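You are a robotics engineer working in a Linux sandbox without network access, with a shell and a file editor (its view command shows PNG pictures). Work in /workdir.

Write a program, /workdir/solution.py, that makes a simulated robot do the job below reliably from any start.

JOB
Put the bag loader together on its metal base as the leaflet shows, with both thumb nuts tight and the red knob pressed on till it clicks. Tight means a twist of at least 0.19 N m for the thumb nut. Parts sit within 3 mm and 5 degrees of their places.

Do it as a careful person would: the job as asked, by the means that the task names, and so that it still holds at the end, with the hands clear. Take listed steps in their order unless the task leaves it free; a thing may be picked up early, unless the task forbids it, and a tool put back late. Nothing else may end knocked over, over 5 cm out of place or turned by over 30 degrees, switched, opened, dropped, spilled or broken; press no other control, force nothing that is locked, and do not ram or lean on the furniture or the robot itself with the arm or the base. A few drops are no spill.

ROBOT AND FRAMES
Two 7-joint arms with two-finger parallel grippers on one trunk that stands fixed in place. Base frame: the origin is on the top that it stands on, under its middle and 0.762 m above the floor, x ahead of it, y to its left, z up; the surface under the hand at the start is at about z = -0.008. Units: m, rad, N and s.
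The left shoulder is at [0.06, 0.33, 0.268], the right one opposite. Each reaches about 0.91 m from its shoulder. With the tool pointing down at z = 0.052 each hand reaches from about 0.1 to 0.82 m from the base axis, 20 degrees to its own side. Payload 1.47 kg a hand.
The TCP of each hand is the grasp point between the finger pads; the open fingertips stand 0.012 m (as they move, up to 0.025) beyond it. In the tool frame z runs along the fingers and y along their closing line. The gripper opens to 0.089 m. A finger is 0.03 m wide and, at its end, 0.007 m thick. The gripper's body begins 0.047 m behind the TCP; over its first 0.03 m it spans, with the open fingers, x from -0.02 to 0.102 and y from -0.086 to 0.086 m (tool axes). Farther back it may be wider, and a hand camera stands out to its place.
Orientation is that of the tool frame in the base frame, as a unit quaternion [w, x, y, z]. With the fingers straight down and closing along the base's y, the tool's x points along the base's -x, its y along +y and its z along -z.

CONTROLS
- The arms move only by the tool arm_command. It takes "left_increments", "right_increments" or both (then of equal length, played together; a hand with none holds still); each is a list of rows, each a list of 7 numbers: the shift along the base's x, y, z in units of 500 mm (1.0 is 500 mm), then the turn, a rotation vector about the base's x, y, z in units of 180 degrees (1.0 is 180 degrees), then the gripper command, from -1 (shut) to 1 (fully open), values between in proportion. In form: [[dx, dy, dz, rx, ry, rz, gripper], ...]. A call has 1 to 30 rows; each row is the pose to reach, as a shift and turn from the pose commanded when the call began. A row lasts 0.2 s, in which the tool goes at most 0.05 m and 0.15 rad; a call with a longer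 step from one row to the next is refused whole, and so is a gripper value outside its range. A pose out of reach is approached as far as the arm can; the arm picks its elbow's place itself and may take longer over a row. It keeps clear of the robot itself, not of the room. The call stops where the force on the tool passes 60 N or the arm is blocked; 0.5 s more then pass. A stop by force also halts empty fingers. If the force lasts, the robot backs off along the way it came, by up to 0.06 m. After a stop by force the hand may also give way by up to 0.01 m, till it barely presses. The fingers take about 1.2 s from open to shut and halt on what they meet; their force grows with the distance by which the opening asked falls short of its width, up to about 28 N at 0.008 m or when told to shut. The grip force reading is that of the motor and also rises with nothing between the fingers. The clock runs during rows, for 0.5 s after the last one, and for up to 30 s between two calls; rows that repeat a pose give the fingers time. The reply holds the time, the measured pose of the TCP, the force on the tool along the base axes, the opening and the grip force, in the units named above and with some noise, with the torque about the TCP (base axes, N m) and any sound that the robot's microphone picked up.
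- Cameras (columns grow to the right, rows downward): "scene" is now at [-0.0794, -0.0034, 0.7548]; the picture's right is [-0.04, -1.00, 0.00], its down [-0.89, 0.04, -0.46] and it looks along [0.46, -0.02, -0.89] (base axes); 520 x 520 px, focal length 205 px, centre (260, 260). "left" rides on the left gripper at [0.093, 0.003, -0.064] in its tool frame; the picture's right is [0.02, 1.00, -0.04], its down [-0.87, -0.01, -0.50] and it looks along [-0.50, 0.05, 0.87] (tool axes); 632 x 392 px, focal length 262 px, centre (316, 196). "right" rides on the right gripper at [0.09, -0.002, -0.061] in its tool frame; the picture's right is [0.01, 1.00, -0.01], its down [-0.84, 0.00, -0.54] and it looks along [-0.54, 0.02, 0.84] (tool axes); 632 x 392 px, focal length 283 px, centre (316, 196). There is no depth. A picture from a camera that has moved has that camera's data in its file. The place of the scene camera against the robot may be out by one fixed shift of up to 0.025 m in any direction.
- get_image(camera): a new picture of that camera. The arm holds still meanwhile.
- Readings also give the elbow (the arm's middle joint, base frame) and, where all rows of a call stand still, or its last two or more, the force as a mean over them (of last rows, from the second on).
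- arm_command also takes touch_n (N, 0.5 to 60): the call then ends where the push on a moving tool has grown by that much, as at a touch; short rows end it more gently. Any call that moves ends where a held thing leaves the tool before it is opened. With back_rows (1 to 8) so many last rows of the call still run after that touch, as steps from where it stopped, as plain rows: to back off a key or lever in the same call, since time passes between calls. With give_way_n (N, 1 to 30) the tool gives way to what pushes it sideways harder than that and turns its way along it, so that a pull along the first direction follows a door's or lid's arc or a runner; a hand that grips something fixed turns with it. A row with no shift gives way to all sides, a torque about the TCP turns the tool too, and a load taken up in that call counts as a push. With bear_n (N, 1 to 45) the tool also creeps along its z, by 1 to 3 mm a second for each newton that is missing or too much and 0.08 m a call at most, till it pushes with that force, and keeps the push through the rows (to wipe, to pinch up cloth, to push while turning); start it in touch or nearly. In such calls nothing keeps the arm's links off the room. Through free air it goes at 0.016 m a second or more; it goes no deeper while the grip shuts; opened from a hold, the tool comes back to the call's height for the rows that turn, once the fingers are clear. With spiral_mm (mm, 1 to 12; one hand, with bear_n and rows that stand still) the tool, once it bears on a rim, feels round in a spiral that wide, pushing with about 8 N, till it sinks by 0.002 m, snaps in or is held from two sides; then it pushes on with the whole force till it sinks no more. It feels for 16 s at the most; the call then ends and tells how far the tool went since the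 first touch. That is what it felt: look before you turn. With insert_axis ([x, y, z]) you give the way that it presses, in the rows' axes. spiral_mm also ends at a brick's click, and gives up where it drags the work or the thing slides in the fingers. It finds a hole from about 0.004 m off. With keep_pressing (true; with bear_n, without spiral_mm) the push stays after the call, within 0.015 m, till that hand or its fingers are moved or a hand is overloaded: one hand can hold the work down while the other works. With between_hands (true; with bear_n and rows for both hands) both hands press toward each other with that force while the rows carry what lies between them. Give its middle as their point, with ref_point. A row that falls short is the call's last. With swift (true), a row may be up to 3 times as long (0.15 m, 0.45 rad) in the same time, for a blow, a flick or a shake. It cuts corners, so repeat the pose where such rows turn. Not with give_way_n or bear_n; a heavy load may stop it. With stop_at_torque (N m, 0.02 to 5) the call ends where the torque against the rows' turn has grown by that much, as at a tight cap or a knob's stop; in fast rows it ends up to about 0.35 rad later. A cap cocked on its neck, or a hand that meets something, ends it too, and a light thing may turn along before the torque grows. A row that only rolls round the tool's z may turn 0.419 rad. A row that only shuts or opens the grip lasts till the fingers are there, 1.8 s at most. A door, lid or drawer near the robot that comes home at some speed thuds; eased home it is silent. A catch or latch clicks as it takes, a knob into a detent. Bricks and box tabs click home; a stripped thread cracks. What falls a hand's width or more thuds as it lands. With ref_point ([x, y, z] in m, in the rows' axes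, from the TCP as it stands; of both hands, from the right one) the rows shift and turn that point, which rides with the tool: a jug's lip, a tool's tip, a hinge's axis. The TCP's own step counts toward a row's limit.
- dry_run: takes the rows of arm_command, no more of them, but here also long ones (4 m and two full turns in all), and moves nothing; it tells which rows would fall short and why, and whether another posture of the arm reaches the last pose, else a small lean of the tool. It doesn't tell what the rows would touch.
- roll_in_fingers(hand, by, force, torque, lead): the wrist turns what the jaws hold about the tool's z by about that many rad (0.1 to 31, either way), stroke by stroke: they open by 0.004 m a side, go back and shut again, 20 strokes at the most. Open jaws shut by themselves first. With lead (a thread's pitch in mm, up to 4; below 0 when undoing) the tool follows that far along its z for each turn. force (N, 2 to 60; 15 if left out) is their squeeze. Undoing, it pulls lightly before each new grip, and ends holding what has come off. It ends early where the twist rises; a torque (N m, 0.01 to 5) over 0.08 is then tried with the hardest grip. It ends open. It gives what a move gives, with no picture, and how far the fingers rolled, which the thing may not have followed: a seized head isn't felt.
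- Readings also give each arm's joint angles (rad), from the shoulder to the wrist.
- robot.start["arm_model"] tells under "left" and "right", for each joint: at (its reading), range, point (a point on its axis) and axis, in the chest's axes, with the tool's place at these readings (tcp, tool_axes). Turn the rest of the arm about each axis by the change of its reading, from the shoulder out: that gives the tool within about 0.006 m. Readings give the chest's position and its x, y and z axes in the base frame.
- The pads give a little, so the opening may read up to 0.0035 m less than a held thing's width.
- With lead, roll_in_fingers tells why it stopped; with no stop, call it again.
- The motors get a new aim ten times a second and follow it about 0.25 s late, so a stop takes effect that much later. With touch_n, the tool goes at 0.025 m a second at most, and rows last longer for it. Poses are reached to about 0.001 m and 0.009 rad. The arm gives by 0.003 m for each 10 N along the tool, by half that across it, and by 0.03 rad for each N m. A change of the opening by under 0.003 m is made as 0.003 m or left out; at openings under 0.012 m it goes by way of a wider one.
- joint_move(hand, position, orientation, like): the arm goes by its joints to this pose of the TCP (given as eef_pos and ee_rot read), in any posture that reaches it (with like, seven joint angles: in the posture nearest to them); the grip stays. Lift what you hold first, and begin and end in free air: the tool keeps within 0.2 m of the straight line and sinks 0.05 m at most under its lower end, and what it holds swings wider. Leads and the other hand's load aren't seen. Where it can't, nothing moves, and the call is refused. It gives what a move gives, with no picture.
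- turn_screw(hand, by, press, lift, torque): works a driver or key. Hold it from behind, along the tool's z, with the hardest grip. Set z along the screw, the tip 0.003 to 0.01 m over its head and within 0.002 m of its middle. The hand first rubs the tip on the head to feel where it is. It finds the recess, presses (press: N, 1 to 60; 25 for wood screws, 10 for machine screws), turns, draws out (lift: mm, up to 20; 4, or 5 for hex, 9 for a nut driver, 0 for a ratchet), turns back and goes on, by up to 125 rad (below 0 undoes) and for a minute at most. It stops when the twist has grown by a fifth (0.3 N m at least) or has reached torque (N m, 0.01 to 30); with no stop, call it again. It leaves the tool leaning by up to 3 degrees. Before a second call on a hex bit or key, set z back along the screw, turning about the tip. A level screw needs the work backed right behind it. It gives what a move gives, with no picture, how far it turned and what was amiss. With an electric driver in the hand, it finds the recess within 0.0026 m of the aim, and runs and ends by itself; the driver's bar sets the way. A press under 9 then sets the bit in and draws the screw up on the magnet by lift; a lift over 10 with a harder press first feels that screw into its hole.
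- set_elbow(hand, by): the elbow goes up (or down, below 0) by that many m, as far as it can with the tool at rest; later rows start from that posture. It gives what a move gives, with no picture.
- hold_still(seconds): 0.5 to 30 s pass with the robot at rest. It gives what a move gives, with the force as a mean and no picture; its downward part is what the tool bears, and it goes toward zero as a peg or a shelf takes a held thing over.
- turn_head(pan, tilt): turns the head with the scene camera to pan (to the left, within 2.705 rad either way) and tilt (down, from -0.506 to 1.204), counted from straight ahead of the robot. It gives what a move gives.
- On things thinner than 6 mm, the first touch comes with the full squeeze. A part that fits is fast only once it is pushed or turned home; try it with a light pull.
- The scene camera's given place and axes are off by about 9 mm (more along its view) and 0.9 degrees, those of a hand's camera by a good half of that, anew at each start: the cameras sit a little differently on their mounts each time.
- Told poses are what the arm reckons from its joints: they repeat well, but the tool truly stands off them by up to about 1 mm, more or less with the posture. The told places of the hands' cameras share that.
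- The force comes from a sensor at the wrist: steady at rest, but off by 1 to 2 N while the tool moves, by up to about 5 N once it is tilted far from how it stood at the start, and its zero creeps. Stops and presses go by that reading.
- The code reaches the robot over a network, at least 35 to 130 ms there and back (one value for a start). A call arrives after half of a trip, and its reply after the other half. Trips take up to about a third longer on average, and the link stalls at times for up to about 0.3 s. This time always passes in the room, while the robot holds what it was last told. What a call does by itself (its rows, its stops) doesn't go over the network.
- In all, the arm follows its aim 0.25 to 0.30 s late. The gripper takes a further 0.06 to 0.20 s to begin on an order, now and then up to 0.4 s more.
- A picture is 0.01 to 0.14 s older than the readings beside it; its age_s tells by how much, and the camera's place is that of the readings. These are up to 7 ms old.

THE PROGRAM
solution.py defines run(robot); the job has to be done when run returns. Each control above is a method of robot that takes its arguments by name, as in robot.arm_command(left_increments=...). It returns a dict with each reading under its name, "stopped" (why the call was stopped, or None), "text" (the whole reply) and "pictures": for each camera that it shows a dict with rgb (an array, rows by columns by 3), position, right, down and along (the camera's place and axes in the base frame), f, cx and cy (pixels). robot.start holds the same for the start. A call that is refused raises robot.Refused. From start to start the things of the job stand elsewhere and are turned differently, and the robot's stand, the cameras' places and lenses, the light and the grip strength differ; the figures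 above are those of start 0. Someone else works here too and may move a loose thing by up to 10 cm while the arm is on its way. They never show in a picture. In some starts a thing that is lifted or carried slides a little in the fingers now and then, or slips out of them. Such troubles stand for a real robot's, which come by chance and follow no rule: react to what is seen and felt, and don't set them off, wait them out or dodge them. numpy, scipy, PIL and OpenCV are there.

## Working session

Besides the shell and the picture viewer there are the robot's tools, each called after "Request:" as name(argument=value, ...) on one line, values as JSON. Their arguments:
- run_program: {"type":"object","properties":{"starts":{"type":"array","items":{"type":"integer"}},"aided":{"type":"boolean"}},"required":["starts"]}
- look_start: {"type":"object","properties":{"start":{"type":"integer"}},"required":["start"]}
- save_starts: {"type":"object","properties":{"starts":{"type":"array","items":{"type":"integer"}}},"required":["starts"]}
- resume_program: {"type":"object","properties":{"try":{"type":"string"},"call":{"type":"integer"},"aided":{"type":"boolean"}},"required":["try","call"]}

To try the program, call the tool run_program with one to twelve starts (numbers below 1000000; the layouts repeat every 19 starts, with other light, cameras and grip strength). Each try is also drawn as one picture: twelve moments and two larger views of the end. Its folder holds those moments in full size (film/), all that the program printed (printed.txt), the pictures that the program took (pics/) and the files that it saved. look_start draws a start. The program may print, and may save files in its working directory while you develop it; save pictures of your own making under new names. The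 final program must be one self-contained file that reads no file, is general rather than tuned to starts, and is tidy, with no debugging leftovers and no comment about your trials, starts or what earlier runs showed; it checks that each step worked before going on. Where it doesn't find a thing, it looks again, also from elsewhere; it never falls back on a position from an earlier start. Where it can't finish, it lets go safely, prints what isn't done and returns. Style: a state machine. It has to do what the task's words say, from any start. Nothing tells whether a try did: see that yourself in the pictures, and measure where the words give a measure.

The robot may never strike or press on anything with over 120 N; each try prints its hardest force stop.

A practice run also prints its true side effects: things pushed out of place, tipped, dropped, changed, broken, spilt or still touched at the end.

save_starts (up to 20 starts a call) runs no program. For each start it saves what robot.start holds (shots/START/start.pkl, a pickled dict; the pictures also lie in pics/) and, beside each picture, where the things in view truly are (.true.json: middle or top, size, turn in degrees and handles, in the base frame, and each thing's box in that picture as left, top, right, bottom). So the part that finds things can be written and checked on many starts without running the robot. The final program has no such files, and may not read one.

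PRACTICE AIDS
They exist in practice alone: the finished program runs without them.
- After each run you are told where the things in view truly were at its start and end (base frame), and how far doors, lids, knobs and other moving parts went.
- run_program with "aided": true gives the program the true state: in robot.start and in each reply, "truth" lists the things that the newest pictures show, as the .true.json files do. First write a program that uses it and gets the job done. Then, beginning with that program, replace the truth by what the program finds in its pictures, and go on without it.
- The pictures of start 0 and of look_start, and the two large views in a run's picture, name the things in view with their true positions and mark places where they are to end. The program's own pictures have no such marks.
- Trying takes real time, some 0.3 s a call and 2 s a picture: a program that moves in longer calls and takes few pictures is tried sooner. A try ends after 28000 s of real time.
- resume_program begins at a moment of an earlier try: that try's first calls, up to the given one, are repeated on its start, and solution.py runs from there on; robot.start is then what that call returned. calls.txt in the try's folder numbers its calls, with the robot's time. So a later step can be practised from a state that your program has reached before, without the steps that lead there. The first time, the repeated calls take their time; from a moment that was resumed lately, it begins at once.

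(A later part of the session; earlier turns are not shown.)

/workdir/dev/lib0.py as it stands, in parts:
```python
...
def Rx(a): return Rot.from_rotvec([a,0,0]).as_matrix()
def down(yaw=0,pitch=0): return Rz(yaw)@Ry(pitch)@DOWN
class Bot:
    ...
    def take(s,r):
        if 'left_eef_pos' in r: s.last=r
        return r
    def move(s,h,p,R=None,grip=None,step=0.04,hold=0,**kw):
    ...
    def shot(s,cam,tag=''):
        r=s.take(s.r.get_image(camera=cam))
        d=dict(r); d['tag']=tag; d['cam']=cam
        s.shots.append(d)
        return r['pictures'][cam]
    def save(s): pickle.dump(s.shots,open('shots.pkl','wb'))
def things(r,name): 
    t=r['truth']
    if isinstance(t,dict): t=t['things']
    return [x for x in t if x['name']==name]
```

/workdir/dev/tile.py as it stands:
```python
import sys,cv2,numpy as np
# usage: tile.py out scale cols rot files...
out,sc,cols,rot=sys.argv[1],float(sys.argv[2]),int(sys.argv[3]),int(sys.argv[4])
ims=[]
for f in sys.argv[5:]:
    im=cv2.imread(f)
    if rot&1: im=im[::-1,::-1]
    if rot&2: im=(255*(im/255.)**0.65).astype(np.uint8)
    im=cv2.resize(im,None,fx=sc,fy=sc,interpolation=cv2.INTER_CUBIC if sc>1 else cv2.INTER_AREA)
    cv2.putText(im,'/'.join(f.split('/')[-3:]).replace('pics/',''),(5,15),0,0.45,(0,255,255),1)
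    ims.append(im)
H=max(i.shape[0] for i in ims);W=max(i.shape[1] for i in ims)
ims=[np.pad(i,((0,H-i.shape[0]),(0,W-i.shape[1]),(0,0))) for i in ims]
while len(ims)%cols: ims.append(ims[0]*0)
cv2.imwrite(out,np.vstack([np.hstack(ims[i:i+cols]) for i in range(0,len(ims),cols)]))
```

View /workdir/view/a.jpg

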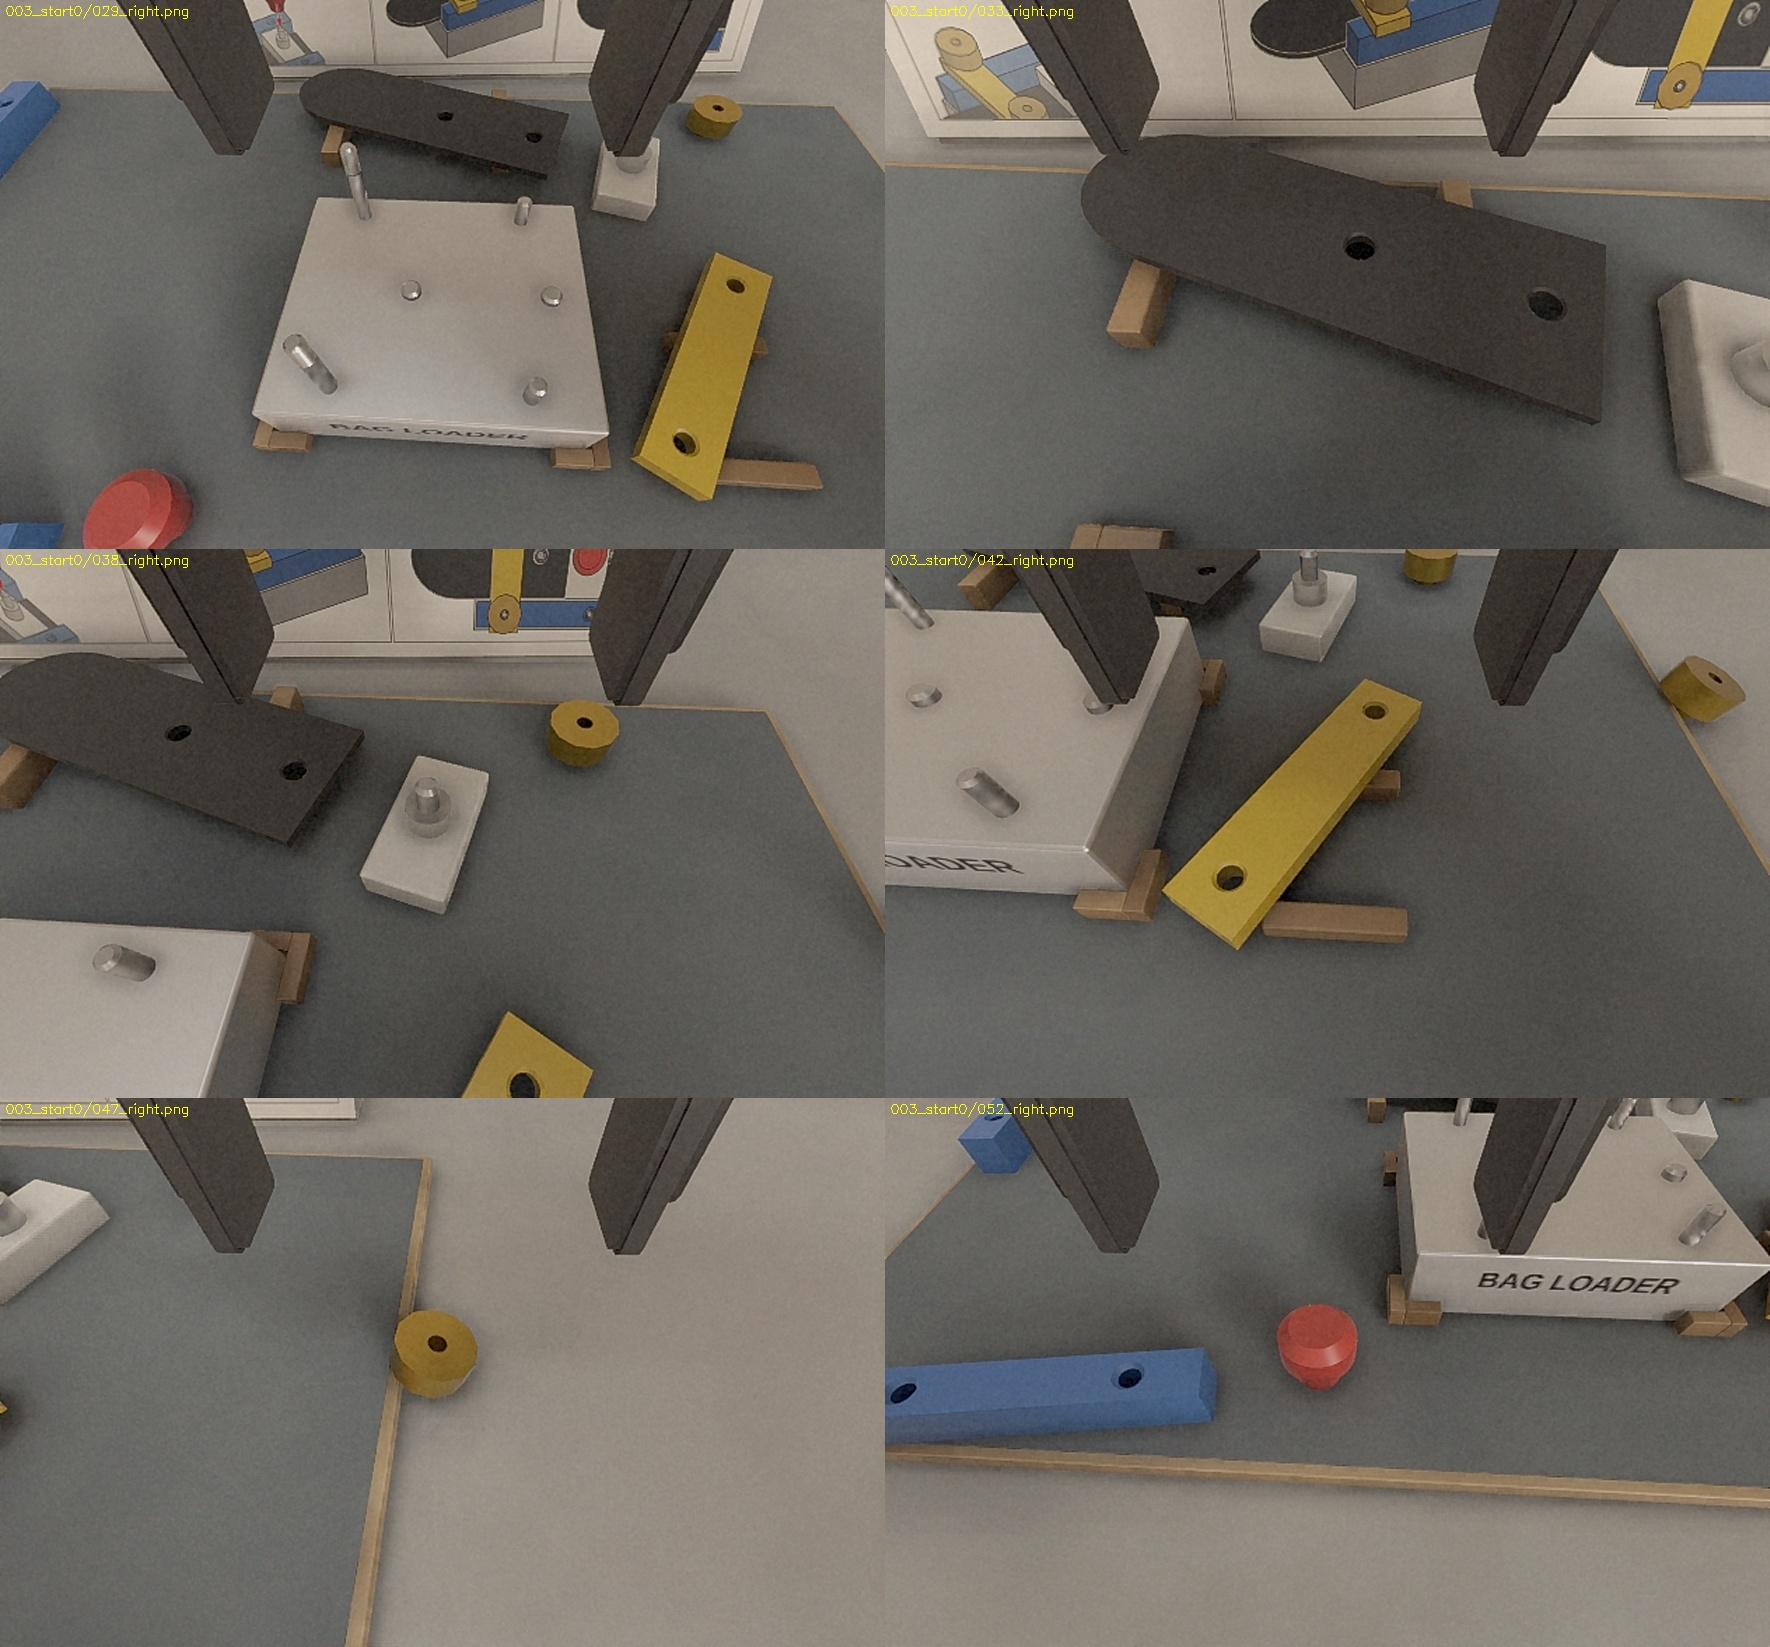

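```bash
cd /workdir && cat dev/lib0.py > solution.py; cat >> solution.py <<'E'
def run(robot):
    b=Bot(robot); S=robot.start
    B=things(S,'loader base')[0]
    c=np.array(B['centre']); yaw0=np.radians(B['yaw']+90)
    d=np.radians
    def grip(h,g):
        b.grip[h]=g
        b.take(robot.arm_command(**{h+'_increments':[[0,0,0,0,0,0,g]]*2}))
    try:
        b.move('left',[0.33,0.36,0.3],down(d(30)))
        b.move('right',[0.33,-0.36,0.3],down(d(-30)))
        b.shot('scene','scene')
        for h,sg in (('right',-1),('left',1)):
            b.move(h,[c[0],c[1],0.25],down())
            for (dx,dy,z,yw,pt,rl,g) in [(0.0,0,0.25,0,0,0,1),(0.12,0,0.22,0,-25,0,1),(0.12,0.08,0.2,0,-10,0,0),(0.12,-0.08,0.2,0,-10,0,-1),(0.06,0,0.12,0,0,0,-0.5),(0.0,0,0.11,0,0,0,1),(0.05,0.06,0.17,10,0,-20,0.5),(0.05,-0.06,0.17,10,0,20,1),(0.07,0,0.13,10,25,0,1),
                                   (0.02,0,0.12,45,0,0,1),(0.02,0,0.2,70,0,0,1),(0,0,0.11,90,0,0,1),(0,0,0.13,135,0,0,1),(-0.02,0,0.12,180,0,0,1),(0,0,0.12,270,0,0,1),(0.03,0,0.2,285,0,0,1)]:
                R=Rx(d(rl))@down(sg*d(yw),d(pt))
                b.move(h,[c[0]+dx,c[1]+dy,z],R,hold=1)
                if g!=b.grip[h]: grip(h,g)
                b.shot(h,'cal')
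                print(b.last[h+'_joint angles'])
            b.move(h,[c[0],c[1],0.25],down(sg*d(150)))
            b.move(h,[0.33,sg*0.36,0.3],down(sg*d(30)))
        for h,sg,names in (('right',-1,['nose plate','pusher block','bridge bar','thumb nut','pusher knob']),('left',1,['guide rail'])):
            for n in names:
                for t in things(S,n)[-2 if n=='guide rail' else -1:]:
                    p=np.array(t['centre'])
                    b.move(h,[p[0],p[1],0.14],down(sg*d(20)))
                    for yw in (20,100):
                        R=down(sg*d(yw))
                        b.move(h,np.array([p[0],p[1],0.1])-R[:,0]*0.02,R,hold=1)
                        b.shot(h,n)
            b.move(h,[0.33,sg*0.36,0.3],down(sg*d(30)))
    finally:
        b.save()
E
```

```text
(no output)
```

Request:
run_program(starts=[0,9,12], aided=true)

```text
start 0: the program ran to its end; ended at 157 s after 122 calls; force stops 0; side effects: none; picture: runs/004_start0/film.png
truly, at the start (base frame, m): nose plate middle [0.406, -0.047, 0.014], turned -111.0 degrees; guide rail middle [0.191, 0.118, 0.009], turned -85.0 degrees; guide rail middle [0.379, 0.197, 0.009], turned 1.0 degrees; bridge bar middle [0.26, -0.161, 0.012], turned 57.0 degrees; pusher block middle [0.365, -0.156, 0.016], turned 72.0 degrees; thumb nut middle [0.319, -0.31, 0.001], turned -113.0 degrees; thumb nut middle [0.407, -0.214, 0.008], turned -85.0 degrees; pusher knob middle [0.207, 0.03, 0.013], turned 85.0 degrees; bag loader leaflet middle [0.557, -0.071, 0.12], turned -89.0 degrees; loader base middle [0.278, -0.058, 0.033], turned -92.0 degrees; bag loader kitting board middle [0.306, -0.041, 0.002], turned -92.0 degrees
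truly, at the end (base frame, m): nose plate middle [0.406, -0.047, 0.014], turned -111.0 degrees; guide rail middle [0.191, 0.118, 0.009], turned -85.0 degrees; guide rail middle [0.379, 0.197, 0.009], turned 1.0 degrees; bridge bar middle [0.26, -0.161, 0.012], turned 57.0 degrees; pusher block middle [0.365, -0.156, 0.016], turned 72.0 degrees; thumb nut middle [0.319, -0.31, 0.001], turned -113.0 degrees; thumb nut middle [0.407, -0.214, 0.008], turned -85.0 degrees; pusher knob middle [0.207, 0.03, 0.013], turned 85.0 degrees; loader base middle [0.278, -0.058, 0.033], turned -92.0 degrees; bag loader leaflet middle [0.557, -0.071, 0.12], turned -89.0 degrees; bag loader kitting board middle [0.306, -0.041, 0.002], turned -92.0 degrees
0.1] w 0.0889 t 95.5
[0.787, 0.002, 0.215, 2.121, 0.0, 1.021, 2.829]
left move err [ 0.1  0.9 -0.2] [-0.22  0.06 -0.13] stop None F [0.1, -0.2, -0.3] w 0.0889 t 99.6
left move err [-1.1  0.5  0.2] [-0.16 -0.28  0.02] stop None F [-0.1, -0.1, -0.1] w 0.0889 t 103.2
right move err [ 0.3 -0.3 -0.6] [0.   0.   0.19] stop None F [0.4, 0.0, 0.3] w 0.0889 t 105.8
right move err [-0.5  0.1  0.1] [ 0.11 -0.02  0.3 ] stop None F [-0.3, 0.1, -0.3] w 0.0889 t 107.0
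right move err [ 0.8 -0.2  0. ] [-0.32  0.03 -0.39] stop None F [0.2, -0.1, 0.2] w 0.0889 t 110.1
right move err [-0.7 -0.4  0.6] [-0.23  0.04 -0.04] stop None F [0.1, 0.3, 0.0] w 0.0889 t 113.0
right move err [-0.1  0.7 -0.6] [0.17 0.32 0.3 ] stop None F [0.1, 0.2, 0.0] w 0.0889 t 114.2
right move err [ 0.1 -0.7  0. ] [ 0.   0.  -0.3] stop None F [0.0, 0.1, -0.1] w 0.0889 t 117.3
right move err [0.2 0.4 0.1] [-0.15 -0.21 -0.04] stop None F [0.2, 0.2, -0.4] w 0.0889 t 120.2
right move err [-0.5  0.1  0.5] [ 0.27  0.19 -0.04] stop None F [-0.1, 0.0, -0.4] w 0.0889 t 121.4
right move err [ 0.6  0.3 -0.4] [-0.25 -0.06  0.34] stop None F [0.4, 0.0, -0.2] w 0.0889 t 124.3
right move err [ 0.3 -0.3  0. ] [ 0.17  0.32 -0.15] stop None F [0.0, 0.0, -0.4] w 0.0889 t 127.0
right move err [-0.6 -0.2 -0.2] [-0.25 -0.07  0.08] stop None F [0.2, -0.1, -0.1] w 0.0889 t 128.2
right move err [ 0.5  0.1 -0.4] [-0.16  0.01 -0.3 ] stop None F [-0.1, 0.2, 0.2] w 0.0889 t 131.1
right move err [-0.5  0.6  0.1] [-0.02 -0.11  0.55] stop None F [0.2, 0.2, -0.2] w 0.0889 t 134.2
right move err [ 0.1 -0.7  0.3] [ 0.17  0.32 -0.04] stop None F [0.5, -0.1, 0.1] w 0.0889 t 135.4
right move err [ 0.3 -0.1  0.3] [-0.01 -0.16 -0.3 ] stop None F [0.6, 0.7, -0.2] w 0.0889 t 138.3
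right move err [-0.2 -0.1  0. ] [ 0.08 -0.14  0.09] stop None F [-0.1, 0.0, -0.2] w 0.0889 t 141.2
left move err [-0.7  0.2  0.1] [ 0.02 -0.11  0.15] stop None F [0.2, -0.4, 0.0] w 0.0889 t 143.6
left move err [-0.2  0.1 -0.1] [-0.13  0.09  0.15] stop None F [0.1, -0.3, -0.1] w 0.0889 t 144.8
left move err [ 0.7 -0.1 -0.2] [-0.15 -0.18 -0.34] stop None F [0.1, -0.3, -0.2] w 0.0889 t 147.7
left move err [0.2 0.4 0.3] [ 0.09  0.13 -0.19] stop None F [0.2, -0.3, 0.0] w 0.0889 t 150.5
left move err [-0.2 -0.5 -0.4] [ 0.15 -0.21  0.28] stop None F [-0.2, -0.3, 0.0] w 0.0889 t 151.7
left move err [-0.1 -0.1  0.2] [ 0.    0.   -0.02] stop None F [0.0, -0.2, -0.1] w 0.0889 t 154.6
left move err [0.3 0.  0.4] [-0.17  0.19  0.02] stop None F [0.0, -0.1, -0.1] w 0.0889 t 157.1

start 9: the program ran to its end; ended at 158 s after 122 calls; force stops 0; side effects: none; picture: runs/004_start9/film.png
truly, at the start (base frame, m): nose plate middle [0.458, -0.003, 0.019], turned 98.0 degrees; guide rail middle [0.347, 0.271, 0.014], turned 33.0 degrees; guide rail middle [0.218, 0.142, 0.014], turned 97.0 degrees; bridge bar middle [0.293, -0.148, 0.017], turned -90.0 degrees; pusher block middle [0.426, -0.139, 0.022], turned 147.0 degrees; thumb nut middle [0.463, -0.215, 0.013], turned -44.0 degrees; thumb nut middle [0.337, -0.233, 0.013], turned 49.0 degrees; pusher knob middle [0.488, -0.273, 0.018], turned 141.0 degrees; loader base middle [0.324, -0.028, 0.04], turned -90.0 degrees; bag loader kitting board middle [0.354, -0.008, 0.006], turned -90.0 degrees; bag loader leaflet middle [0.64, 0.017, 0.135], turned -92.0 degrees
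truly, at the end (base frame, m): nose plate middle [0.458, -0.003, 0.019], turned 98.0 degrees; guide rail middle [0.347, 0.271, 0.014], turned 33.0 degrees; guide rail middle [0.218, 0.142, 0.014], turned 97.0 degrees; bridge bar middle [0.293, -0.148, 0.017], turned -90.0 degrees; pusher block middle [0.426, -0.139, 0.022], turned 147.0 degrees; thumb nut middle [0.463, -0.215, 0.013], turned -44.0 degrees; thumb nut middle [0.337, -0.233, 0.013], turned 49.0 degrees; pusher knob middle [0.488, -0.273, 0.018], turned 141.0 degrees; loader base middle [0.324, -0.028, 0.04], turned -90.0 degrees
.0884 t 97.1
[0.696, 0.01, 0.19, 2.112, -0.007, 1.021, 2.723]
left move err [ 0.2 -0.2  0.2] [ 0.19 -0.17 -0.02] stop None F [-0.1, -0.2, -0.3] w 0.0884 t 101.3
left move err [-0.2  0.2 -0.4] [ 0.09 -0.33  0.02] stop None F [0.3, -0.1, -0.3] w 0.0884 t 104.9
right move err [-0.4 -0.5  0. ] [-0.36 -0.05 -0.15] stop None F [0.2, -0.2, -0.1] w 0.0887 t 107.8
right move err [0.5 0.5 0.3] [ 0.29  0.3  -0.04] stop None F [0.2, -0.2, -0.2] w 0.0887 t 109.0
right move err [ 0.3 -0.1  0.3] [-0.18 -0.15  0.02] stop None F [0.1, 0.0, -0.3] w 0.0887 t 112.0
right move err [-0.5  0.5  0.3] [-0.17 -0.32  0.3 ] stop None F [0.2, 0.1, -0.5] w 0.0887 t 114.7
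right move err [ 0.3 -0.7 -1. ] [ 0.13  0.09 -0.39] stop None F [0.1, -0.1, -0.1] w 0.0887 t 116.0
right move err [-0.   0.1  0.1] [ 0.16 -0.01  0.02] stop None F [0.2, 0.0, -0.2] w 0.0887 t 118.9
right move err [0.  0.2 0.8] [0.   0.   0.55] stop None F [0.1, 0.3, -0.4] w 0.0887 t 121.7
right move err [-0.5 -0.9 -0.4] [-0.09  0.13 -0.15] stop None F [0.3, -0.1, -0.3] w 0.0887 t 122.9
right move err [ 0.5  0.6 -0.3] [-0.25 -0.06 -0.39] stop None F [0.3, 0.1, -0.3] w 0.0887 t 125.9
right move err [-0.1  0.2  0.4] [0.   0.   0.19] stop None F [0.3, 0.0, -0.5] w 0.0887 t 128.8
right move err [-0.3  0.  -0.4] [-0.11  0.02  0.08] stop None F [0.5, -0.2, -0.4] w 0.0887 t 130.1
right move err [ 0.2 -0.4 -0.1] [ 0.4  -0.12  0.02] stop None F [0.4, -0.1, -0.2] w 0.0887 t 133.0
right move err [0.1 0.5 0.2] [ 0.11 -0.02 -0.17] stop None F [0.3, -0.1, -0.2] w 0.0887 t 135.9
right move err [0.  0.4 0.1] [-0.36 -0.05 -0.15] stop None F [0.3, 0.1, -0.2] w 0.0887 t 137.2
right move err [-0.1 -0.5  0.2] [-0.26 -0.22  0.18] stop None F [0.3, 0.0, -0.1] w 0.0887 t 140.1
right move err [-0.6 -1.   0.1] [ 0.3  -0.2  -0.13] stop None F [0.1, 0.1, -0.2] w 0.0887 t 142.7
left move err [-0.4 -0.1 -0.1] [ 0.07  0.25 -0.08] stop None F [0.0, -0.4, 0.3] w 0.0884 t 144.3
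left move err [ 0.   0.4 -0.2] [-0.25  0.07  0.04] stop None F [0.2, 0.0, -0.1] w 0.0884 t 145.6
left move err [-0.3 -0.2 -0.2] [ 0.09 -0.07 -0.1 ] stop None F [-0.1, 0.1, -0.1] w 0.0884 t 148.5
left move err [ 0.1 -0.3  0.9] [ 0.13 -0.09  0.04] stop None F [0.1, -0.1, -0.3] w 0.0884 t 151.3
left move err [ 0.4  0.9 -0.3] [ 0.15 -0.21  0.04] stop None F [-0.2, 0.2, 0.1] w 0.0884 t 152.5
left move err [ 0.3 -0.4 -0.4] [-0.15 -0.18 -0.02] stop None F [0.0, -0.1, -0.1] w 0.0884 t 155.5
left move err [-0.8 -0.1 -0.3] [-0.14  0.08 -0.09] stop None F [-0.1, -0.1, -0.3] w 0.0884 t 158.1

start 12: the program ran to its end; ended at 160 s after 122 calls; force stops 0; side effects: none; picture: runs/004_start12/film.png
truly, at the start (base frame, m): nose plate middle [0.432, 0.054, 0.015], turned -72.0 degrees; guide rail middle [0.24, 0.183, 0.011], turned -77.0 degrees; guide rail middle [0.354, 0.292, 0.011], turned 145.0 degrees; bridge bar middle [0.261, -0.046, 0.014], turned -102.0 degrees; pusher block middle [0.323, -0.119, 0.017], turned -4.0 degrees; thumb nut middle [0.427, -0.177, 0.01], turned -49.0 degrees; thumb nut middle [0.196, -0.183, 0.003], turned -68.0 degrees; pusher knob middle [0.398, -0.136, 0.014], turned 127.0 degrees; bag loader kitting board middle [0.337, 0.066, 0.005], turned -99.0 degrees; loader base middle [0.308, 0.052, 0.032], turned -99.0 degrees; bag loader leaflet middle [0.589, 0.047, 0.108], turned -99.0 degrees
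truly, at the end (base frame, m): nose plate middle [0.432, 0.054, 0.015], turned -72.0 degrees; guide rail middle [0.24, 0.183, 0.011], turned -77.0 degrees; guide rail middle [0.354, 0.292, 0.011], turned 145.0 degrees; bridge bar middle [0.261, -0.046, 0.014], turned -102.0 degrees; pusher block middle [0.323, -0.119, 0.017], turned -4.0 degrees; thumb nut middle [0.427, -0.177, 0.01], turned -49.0 degrees; thumb nut middle [0.196, -0.183, 0.003], turned -68.0 degrees; pusher knob middle [0.398, -0.136, 0.014], turned 127.0 degrees; loader base middle [0.308, 0.052, 0.032], turned -99.0 degrees; bag loader kitting board middle [0.337, 0.066, 0.005], turned -99.0 degrees
] w 0.0888 t 98.4
[0.74, -0.229, 0.044, 2.363, 0.012, 1.0, 2.608]
left move err [-0.2  0.3 -0.5] [-0.09 -0.33 -0.16] stop None F [-0.1, 0.1, -0.7] w 0.0888 t 102.5
left move err [ 0.2  0.7 -0.6] [-0.02 -0.36  0.16] stop None F [0.4, -0.5, -0.4] w 0.0888 t 106.2
right move err [0.1 0.  0. ] [ 0.02  0.11 -0.15] stop None F [-0.4, 0.3, -0.7] w 0.0888 t 109.2
right move err [ 0.2  0.3 -0.2] [0.13 0.09 0.3 ] stop None F [-0.1, 0.0, -0.2] w 0.0888 t 110.4
right move err [ 0.1 -0.   0.8] [-0.01 -0.16 -0.14] stop None F [-0.7, 0.5, 0.1] w 0.0888 t 113.6
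right move err [0.3 0.  0.4] [ 0.28 -0.4   0.19] stop None F [-0.3, 0.5, -0.3] w 0.0888 t 116.3
right move err [-0.3 -0.3 -0.9] [-0.45  0.08  0.08] stop None F [-0.5, 0.2, -0.2] w 0.0888 t 117.5
right move err [-0.4 -0.3  0.2] [ 0.09  0.07 -0.39] stop None F [-0.4, 0.1, -0.3] w 0.0888 t 120.5
right move err [0.5 0.7 0. ] [0.02 0.11 0.08] stop None F [-0.4, 0.1, -0.1] w 0.0888 t 123.4
right move err [-0.5 -0.7 -0.4] [ 0.02  0.11 -0.04] stop None F [-0.2, 0.1, -0.2] w 0.0888 t 124.6
right move err [-0.1 -0.1  0.1] [-0.1  -0.24  0.34] stop None F [-0.2, 0.3, 0.2] w 0.0888 t 127.6
right move err [ 0.4  0.1 -0.3] [-0.06 -0.34 -0.15] stop None F [-0.2, 0.4, -0.1] w 0.0888 t 130.3
right move err [-0.5  0.2  1. ] [-0.28  0.4  -0.28] stop None F [-0.3, 0.2, -0.3] w 0.0888 t 131.6
right move err [ 0.4 -0.3 -0.2] [-0.01 -0.16  0.18] stop None F [-0.3, 0.2, -0.2] w 0.0888 t 134.5
right move err [ 0.5  1.1 -0.3] [-0.28  0.4   0.3 ] stop None F [0.0, -0.1, -0.5] w 0.0888 t 137.2
right move err [-0.6 -0.9  0.2] [ 0.34 -0.06 -0.28] stop None F [-0.4, 0.4, 0.0] w 0.0888 t 138.4
right move err [ 0.4 -0.3 -0.1] [-0.41 -0.05 -0.14] stop None F [-0.4, 0.4, -0.2] w 0.0888 t 141.3
right move err [-0.9 -0.2  0.4] [0.28 0.16 0.09] stop None F [-0.5, 0.0, 0.0] w 0.0888 t 143.8
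left move err [-0.9 -0.2 -0.2] [-0.04  0.23 -0.08] stop None F [0.1, -0.1, 0.0] w 0.0888 t 146.0
left move err [0.3 0.3 0.7] [ 0.02 -0.11 -0.08] stop None F [0.3, -0.2, -0.2] w 0.0888 t 147.3
left move err [ 0.2 -0.4 -0.2] [-0.07 -0.09 -0.02] stop None F [0.2, -0.5, -0.2] w 0.0888 t 150.2
left move err [ 0.   0.  -0.1] [ 0.21  0.15 -0.08] stop None F [0.1, -0.1, -0.3] w 0.0888 t 153.0
left move err [-0.3  0.6  0. ] [-0.11 -0.02  0.15] stop None F [0.0, -0.3, -0.3] w 0.0888 t 154.2
left move err [ 0.2 -0.7 -0.3] [0.32 0.03 0.14] stop None F [0.3, -0.3, -0.1] w 0.0888 t 157.1
left move err [0.1 0.5 0.5] [-0.42  0.24 -0.2 ] stop None F [0.2, -0.3, -0.6] w 0.0888 t 159.8
```

```bash
cd /workdir && sed -n 1,75p runs/004_start0/printed.txt | grep -v "^\[" | awk '{$1="";$2="";$3="";print}' | cut -c1-70 | grep -v "stop None" ; grep "^\[" runs/004_start0/printed.txt | head -16; F=$(ls runs/004_start9/pics/*_right.png | sed -n 2,17p); python3 dev/tile.py view/a.jpg 0.7 4 1 $F
```

```text
[1.539, -0.506, -0.553, 2.379, -0.274, 1.218, -2.0]
[1.389, -0.36, -0.564, 2.464, -0.73, 0.805, -1.843]
[1.515, 0.01, -0.66, 2.154, -0.171, 0.866, -2.19]
[1.321, -0.452, -0.714, 2.489, -0.504, 0.922, -2.204]
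[1.536, -0.134, -0.764, 2.489, -0.129, 0.757, -2.271]
[1.571, -0.265, -0.686, 2.63, -0.26, 0.74, -2.046]
[1.597, 0.178, -0.642, 2.016, -0.093, 1.267, -1.983]
[1.335, -0.707, -0.846, 2.749, -0.33, 0.73, -2.168]
[2.499, -0.421, -1.826, 2.189, -0.086, 1.134, -2.204]
[1.712, -0.291, -0.866, 2.58, -0.319, 0.777, -1.255]
[1.571, -0.431, -0.667, 2.456, -0.298, 1.052, -0.819]
[1.555, -0.265, -0.675, 2.634, -0.251, 0.733, -0.489]
[1.438, -0.3, -0.546, 2.611, -0.213, 0.799, 0.274]
[1.297, -0.295, -0.365, 2.669, -0.15, 0.754, 1.061]
[1.059, -0.239, -0.166, 2.63, -0.056, 0.747, 2.503]
[1.023, -0.318, -0.182, 2.443, -0.07, 1.009, 2.721]
```

View /workdir/view/a.jpg

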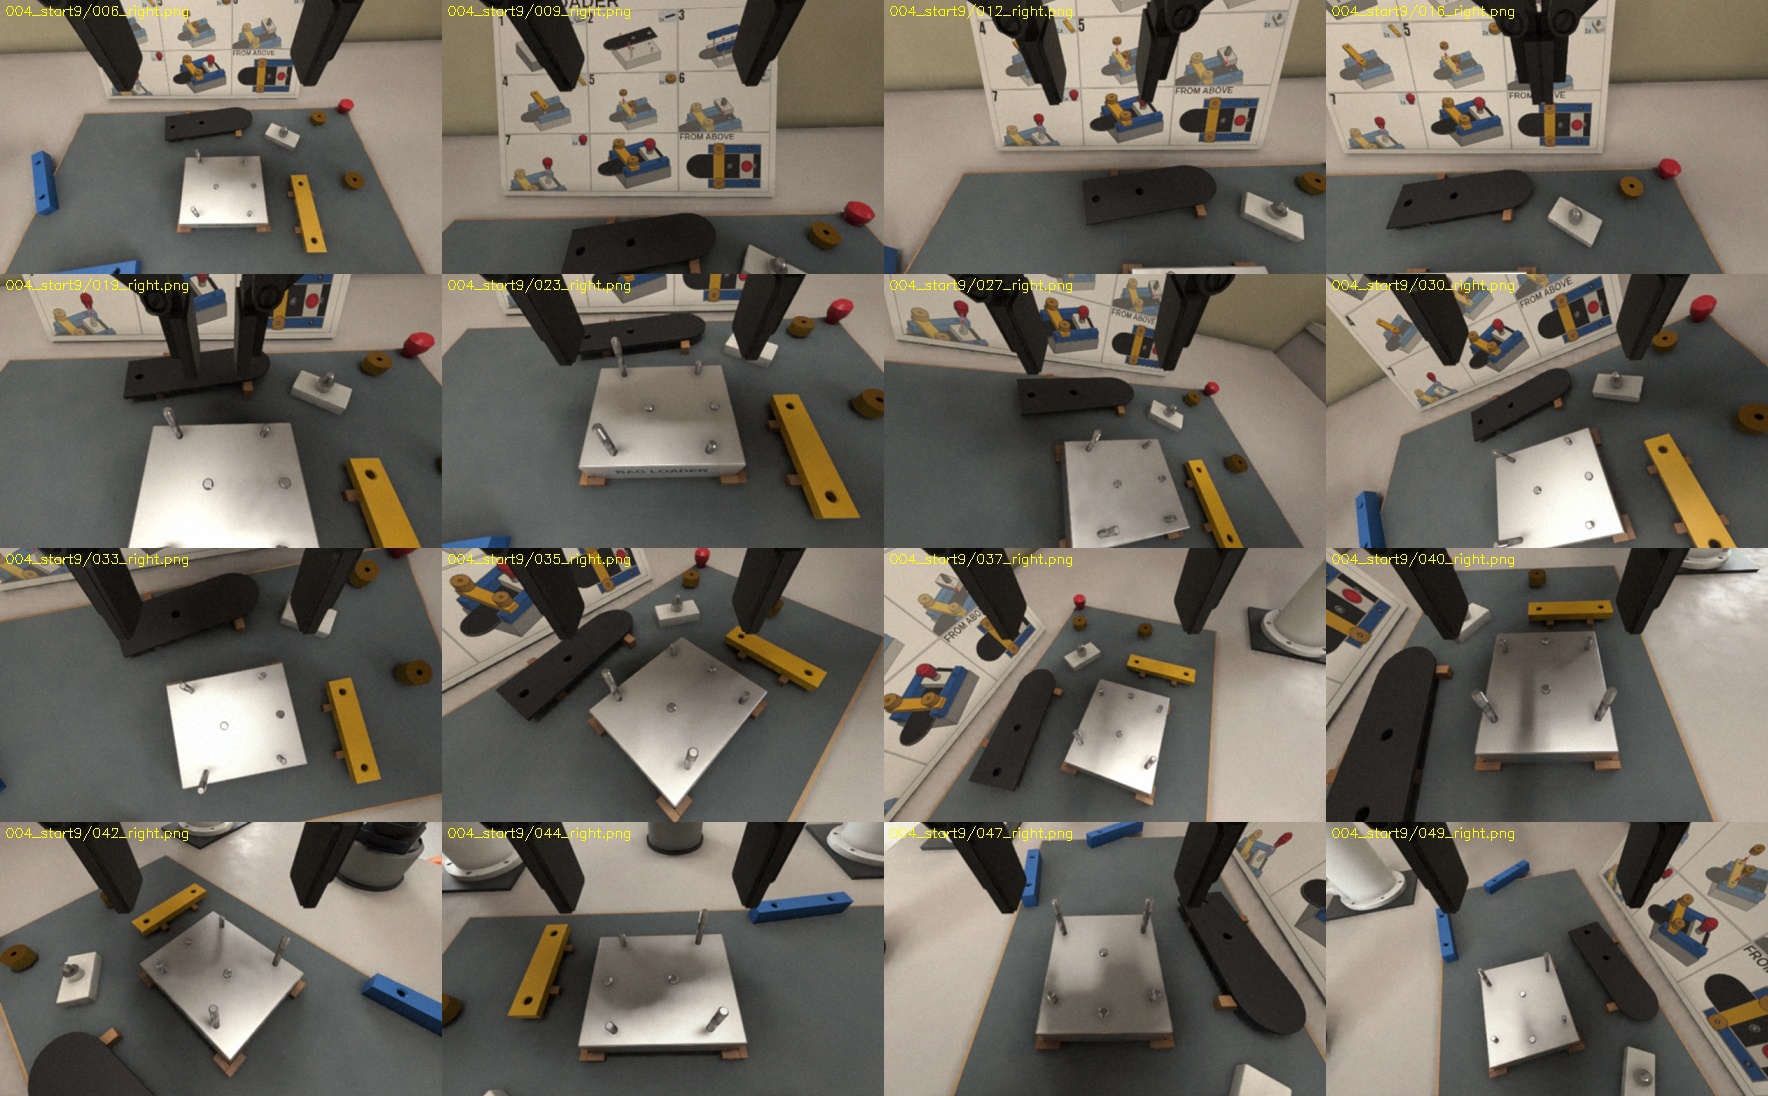

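```bash
cd /workdir && cat > dev/ba.py <<'E'
import pickle,sys,cv2,numpy as np
from scipy.spatial.transform import Rotation as Rot
from scipy.optimize import least_squares
np.set_printoptions(precision=3,suppress=True,linewidth=160)
def cam(p): return np.array(p['position']),Rot.from_matrix(np.array([p['right'],p['down'],p['along']]).T).as_matrix()
def run(dirn,h):
    S=[s for s in pickle.load(open(dirn+'/shots.pkl','rb')) if s['cam']==h]
    P=[s['pictures'][h] for s in S]
    sift=cv2.SIFT_create(1500,contrastThreshold=0.02,enable_precise_upscale=True)
    F=[]
    for p in P:
        k,d=sift.detectAndCompute(cv2.cvtColor(p['rgb'],cv2.COLOR_RGB2GRAY),None)
        F.append((np.array([x.pt for x in k]),d))
    C=np.array([cam(p)[0] for p in P]);R=np.array([cam(p)[1] for p in P]); f=P[0]['f']
    M=[]
    bf=cv2.BFMatcher()
    for i in range(len(P)):
        for j in range(i):
            if np.linalg.norm(C[i]-C[j])<0.03: continue
            for a,b in bf.knnMatch(F[i][1],F[j][1],k=2):
                if a.distance<0.7*b.distance:
                    u,v=F[i][0][a.queryIdx],F[j][0][a.trainIdx]
                    if np.linalg.norm(u-v)>4: M.append((i,j,*u,*v))
    M=np.array(M); I=M[:,0].astype(int);J=M[:,1].astype(int)
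    def res(x,sel):
        x=np.r_[x,np.zeros(10+6*len(P)-len(x))]
        pv=x[10:].reshape(-1,6)
        Rr=Rot.from_rotvec(pv[:,3:]*1e-3).as_matrix()@R@Rot.from_rotvec(x[3:6]*1e-3).as_matrix(); Cc=C+R@x[:3]*1e-3+pv[:,:3]*1e-3
        def ray(k,uv):
            n=(uv-[315.5+x[8],195.5+x[9]])/(f*(1+x[6]*1e-2)); n=n*(1+x[7]*1e-2*(n**2).sum(1))[:,None]
            d=np.einsum('nij,nj->ni',Rr[k],np.c_[n,np.ones(len(n))]); return d
        a=ray(I[sel],M[sel,2:4]);b=ray(J[sel],M[sel,4:6]);t=Cc[J[sel]]-Cc[I[sel]]
        la=np.einsum('nji,nj->ni',Rr[I[sel]],np.cross(t,b));lb=np.einsum('nji,nj->ni',Rr[J[sel]],np.cross(t,a))
        return f*(a*np.cross(t,b)).sum(1)/np.sqrt((la[:,:2]**2).sum(1)+(lb[:,:2]**2).sum(1))
    al=np.ones(len(M),bool)
    sel=abs(res(np.zeros(6),al))<8
    print(dirn,h,f,len(M),sel.sum())
    for n in (6,8,10):
        x=np.zeros(n)
        for sc in (2,0.4):
            x=least_squares(res,x,args=(sel,),loss='cauchy',f_scale=sc).x
        r=res(x,sel); print('  ',x,'med',np.median(abs(r)).round(3))
    sel=abs(res(x,al))<1.5
    g=lambda x:np.r_[res(x,sel),(x[10:].reshape(-1,6)/[.5,.5,.5,1.5,1.5,1.5]).ravel()*0.2]
    x=least_squares(g,np.r_[x,np.zeros(6*len(P))],loss='soft_l1',f_scale=0.3).x
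    print('  ',x[:10],'med',np.median(abs(res(x,sel))).round(3),'pv',x[10:].reshape(-1,6).std(0))
for d in sys.argv[1:]:
    for h in ('right','left'): run(d,h)
E
time python3 dev/ba.py runs/004_start0 runs/004_start9 runs/004_start12
```

```text
runs/004_start0 right 283.3 5685 3170
   [-1.988 -4.198  3.712  3.773 -2.899 -2.877] med 0.363
   [-1.977 -4.2    3.819  3.786 -2.938 -2.853 -0.029  0.032] med 0.364
   [-1.875 -4.029  3.902  1.728 -2.747 -2.921 -0.042  0.037  0.209  0.814] med 0.358
   [-1.821 -4.451  4.12   1.817 -2.287 -3.271  0.133 -0.004  0.437  0.492] med 0.222 pv [0.326 0.343 0.391 1.297 1.602 0.828]
runs/004_start0 left 261.5 3559 1971
   [-5.581  0.568 10.088  5.794 -8.408 -1.062] med 0.29
   [-5.589  0.524  9.699  5.619 -8.39  -1.063  0.135 -0.047] med 0.287
   [-5.607  0.586  9.702  5.212 -8.444 -1.069  0.138 -0.059 -0.043  0.18 ] med 0.284
   [-5.735  0.612 10.472  5.861 -8.843 -0.728  0.115 -0.1   -0.191  0.145] med 0.195 pv [0.444 0.373 0.436 1.422 2.044 1.528]
runs/004_start9 right 269.6 10402 5112
   [-4.013 -6.702  0.401  0.961  2.753 -4.939] med 0.415
   [-3.669 -6.513  2.123  1.683  1.788 -4.821 -0.483  0.349] med 0.407
   [-3.931 -6.927  1.901  3.65   1.282 -4.8   -0.408  0.445 -0.442 -0.971] med 0.409
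   [-3.504 -6.125  0.6    3.819  1.627 -3.298 -0.109  0.138  0.229 -0.301] med 0.212 pv [0.336 0.275 0.593 1.099 1.821 0.764]
runs/004_start9 left 241.6 4742 2925
   [ 1.314 -1.973 -0.291 -2.361  0.14  -6.057] med 0.296
   [ 1.319 -1.985 -0.403 -2.398  0.114 -6.051  0.029 -0.024] med 0.297
   [ 1.202 -1.991 -0.366 -2.359  0.054 -6.038  0.015 -0.026 -0.135 -0.017] med 0.296
   [ 1.267 -1.833 -0.208 -2.763 -1.829 -3.975  0.411 -0.222 -0.296  0.309] med 0.184 pv [0.28  0.216 0.329 1.506 1.484 1.19 ]
runs/004_start12 right 240.6 4698 3063
   [-1.693 -9.734  7.303  3.463  2.294 -7.093] med 0.237
   [-1.734 -9.764  7.087  3.347  2.419 -7.088  0.064 -0.061] med 0.234
   [-1.758 -9.692  7.079  2.452  2.224 -7.052  0.075 -0.076 -0.071  0.314] med 0.235
   [ -1.733 -10.171   7.404   2.157   1.744  -6.767  -0.052   0.001   0.099   0.048] med 0.169 pv [0.36  0.255 0.297 1.336 1.187 1.07 ]
runs/004_start12 left 231.9 3736 2369
   [ -0.195  -0.097 -13.467  -0.782   1.015   0.777] med 0.247
   [ -0.163  -0.04  -13.246  -0.454   0.921   0.726  -0.134  -0.065] med 0.242
   [ -0.104   0.009 -13.162  -0.835   1.358   0.681  -0.142  -0.043   0.188   0.15 ] med 0.24
   [ -0.061  -0.657 -12.471  -0.841   1.672   1.658  -0.082  -0.007   0.455  -0.177] med 0.18 pv [0.202 0.27  0.24  0.941 0.826 0.862]
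real	0m25.837s
user	0m43.639s
sys	0m1.159s
```

```bash
cd /workdir && cat > dev/t1.py <<'E'
import pickle,cv2,numpy as np
S=[s for s in pickle.load(open('runs/004_start0/shots.pkl','rb')) if s['cam']=='right']
for s in S[:8]: print(s['right_gripper_width'],s['right_eef_pos'],s['pictures']['right']['age_s'])
op=[s['pictures']['right']['rgb'] for s in S if s['right_gripper_width']>0.088]
m=np.mean(op,0)
def g(m): return (255*np.clip(m/150,0,1)**0.8).astype(np.uint8)[...,::-1]
a=g(m)[250:,90:560]; b=g(S[3]['pictures']['right']['rgb'])[220:,90:560]; c=g(S[2]['pictures']['right']['rgb'])[220:,90:560]
cv2.imwrite('view/a.jpg',cv2.resize(np.vstack([a,b,c]),None,fx=3,fy=3,interpolation=cv2.INTER_CUBIC))
E
python3 dev/t1.py
```

```text
Traceback (most recent call last):
  File "/workdir/dev/t1.py", line 3, in <module>
    for s in S[:8]: print(s['right_gripper_width'],s['right_eef_pos'],s['pictures']['right']['age_s'])
                          ~^^^^^^^^^^^^^^^^^^^^^^^
KeyError: 'right_gripper_width'
```

View /workdir/view/a.jpg

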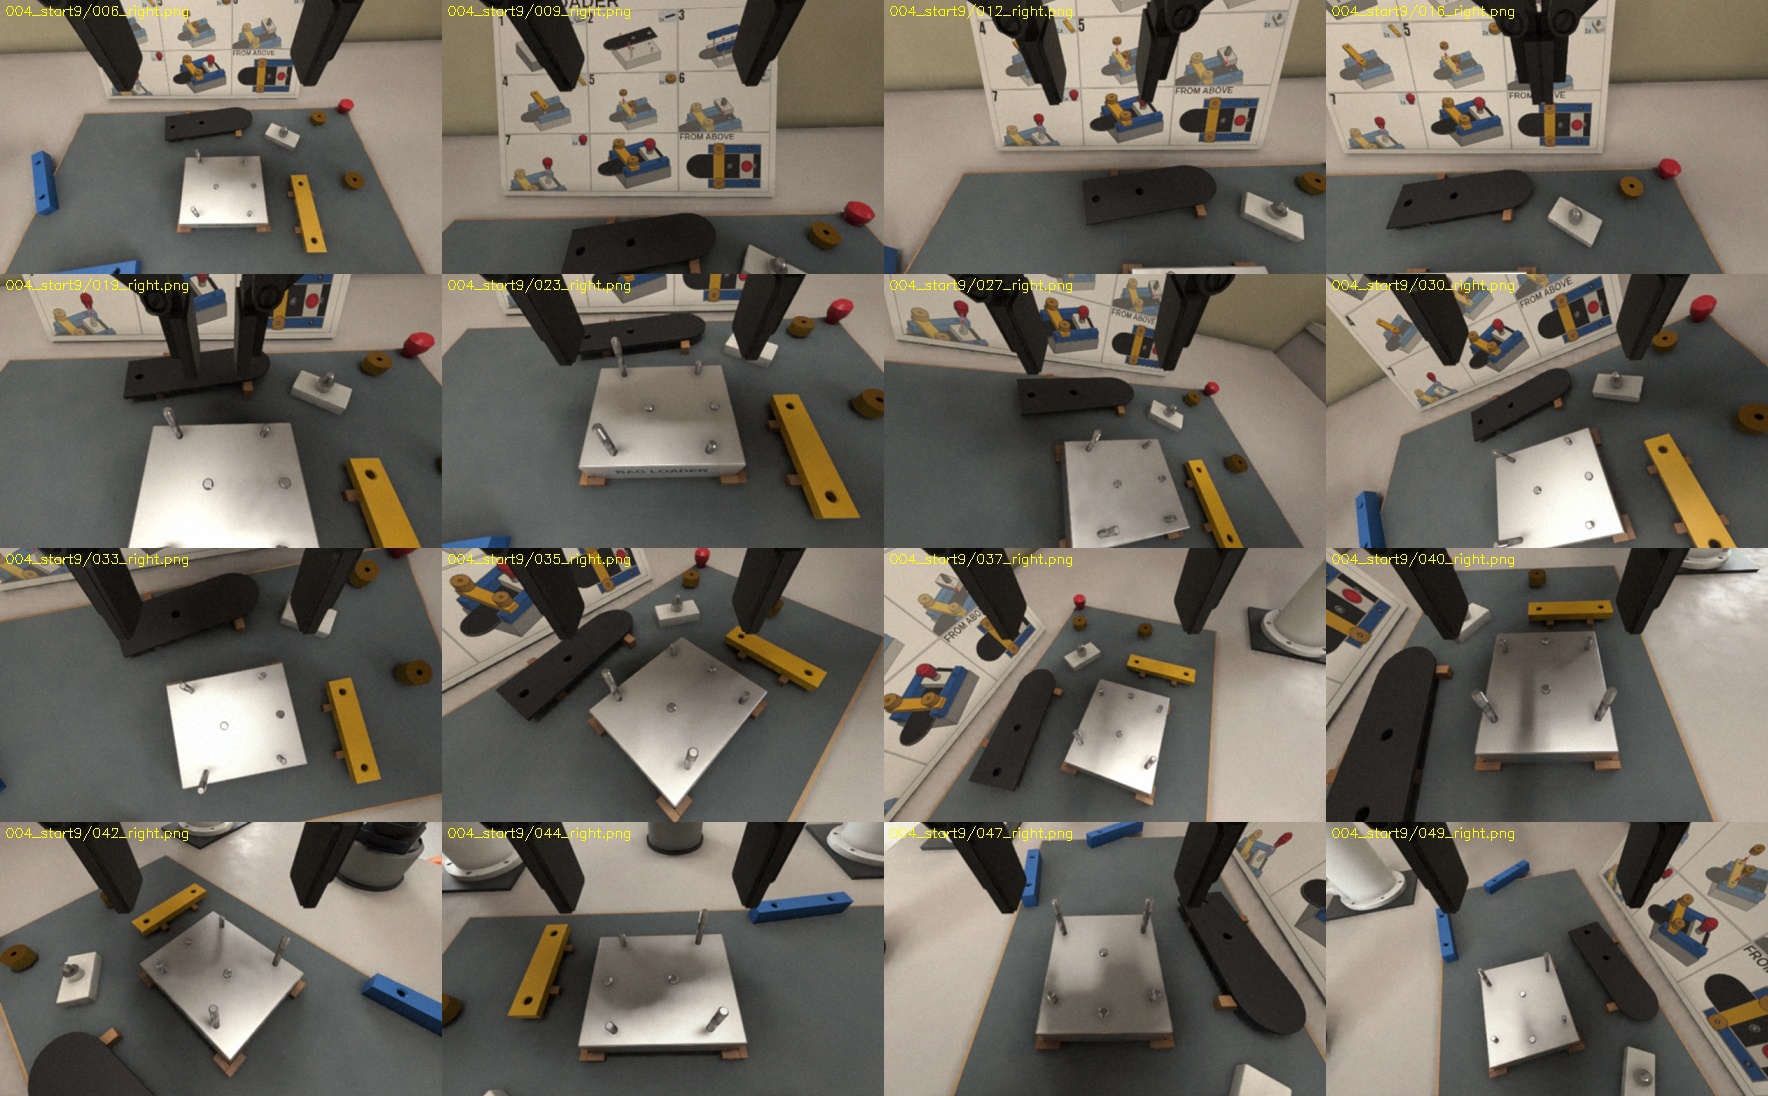

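```bash
cd /workdir && cat > dev/t1.py <<'E'
import pickle,cv2,numpy as np
S=[s for s in pickle.load(open('runs/004_start0/shots.pkl','rb')) if s['cam']=='right']
print({k:(v if k not in('truth','pictures') else 0) for k,v in S[0].items()})
op=[s['pictures']['right']['rgb'] for s in S[7:]]
m=np.mean(op,0)
def g(m): return (255*np.clip(m/150,0,1)**0.8).astype(np.uint8)[...,::-1]
a=g(m)[260:,120:530]; b=g(S[3]['pictures']['right']['rgb'])[240:,120:530]
cv2.imwrite('view/a.jpg',cv2.resize(np.vstack([a,b]),None,fx=3,fy=3,interpolation=cv2.INTER_CUBIC))
E
rm view/a.jpg; python3 dev/t1.py
```

```text
{'stopped': None, 'text': 'taken', 'taken': '', 'truth': 0, 'pictures': 0, 'tag': 'cal', 'cam': 'right'}
```

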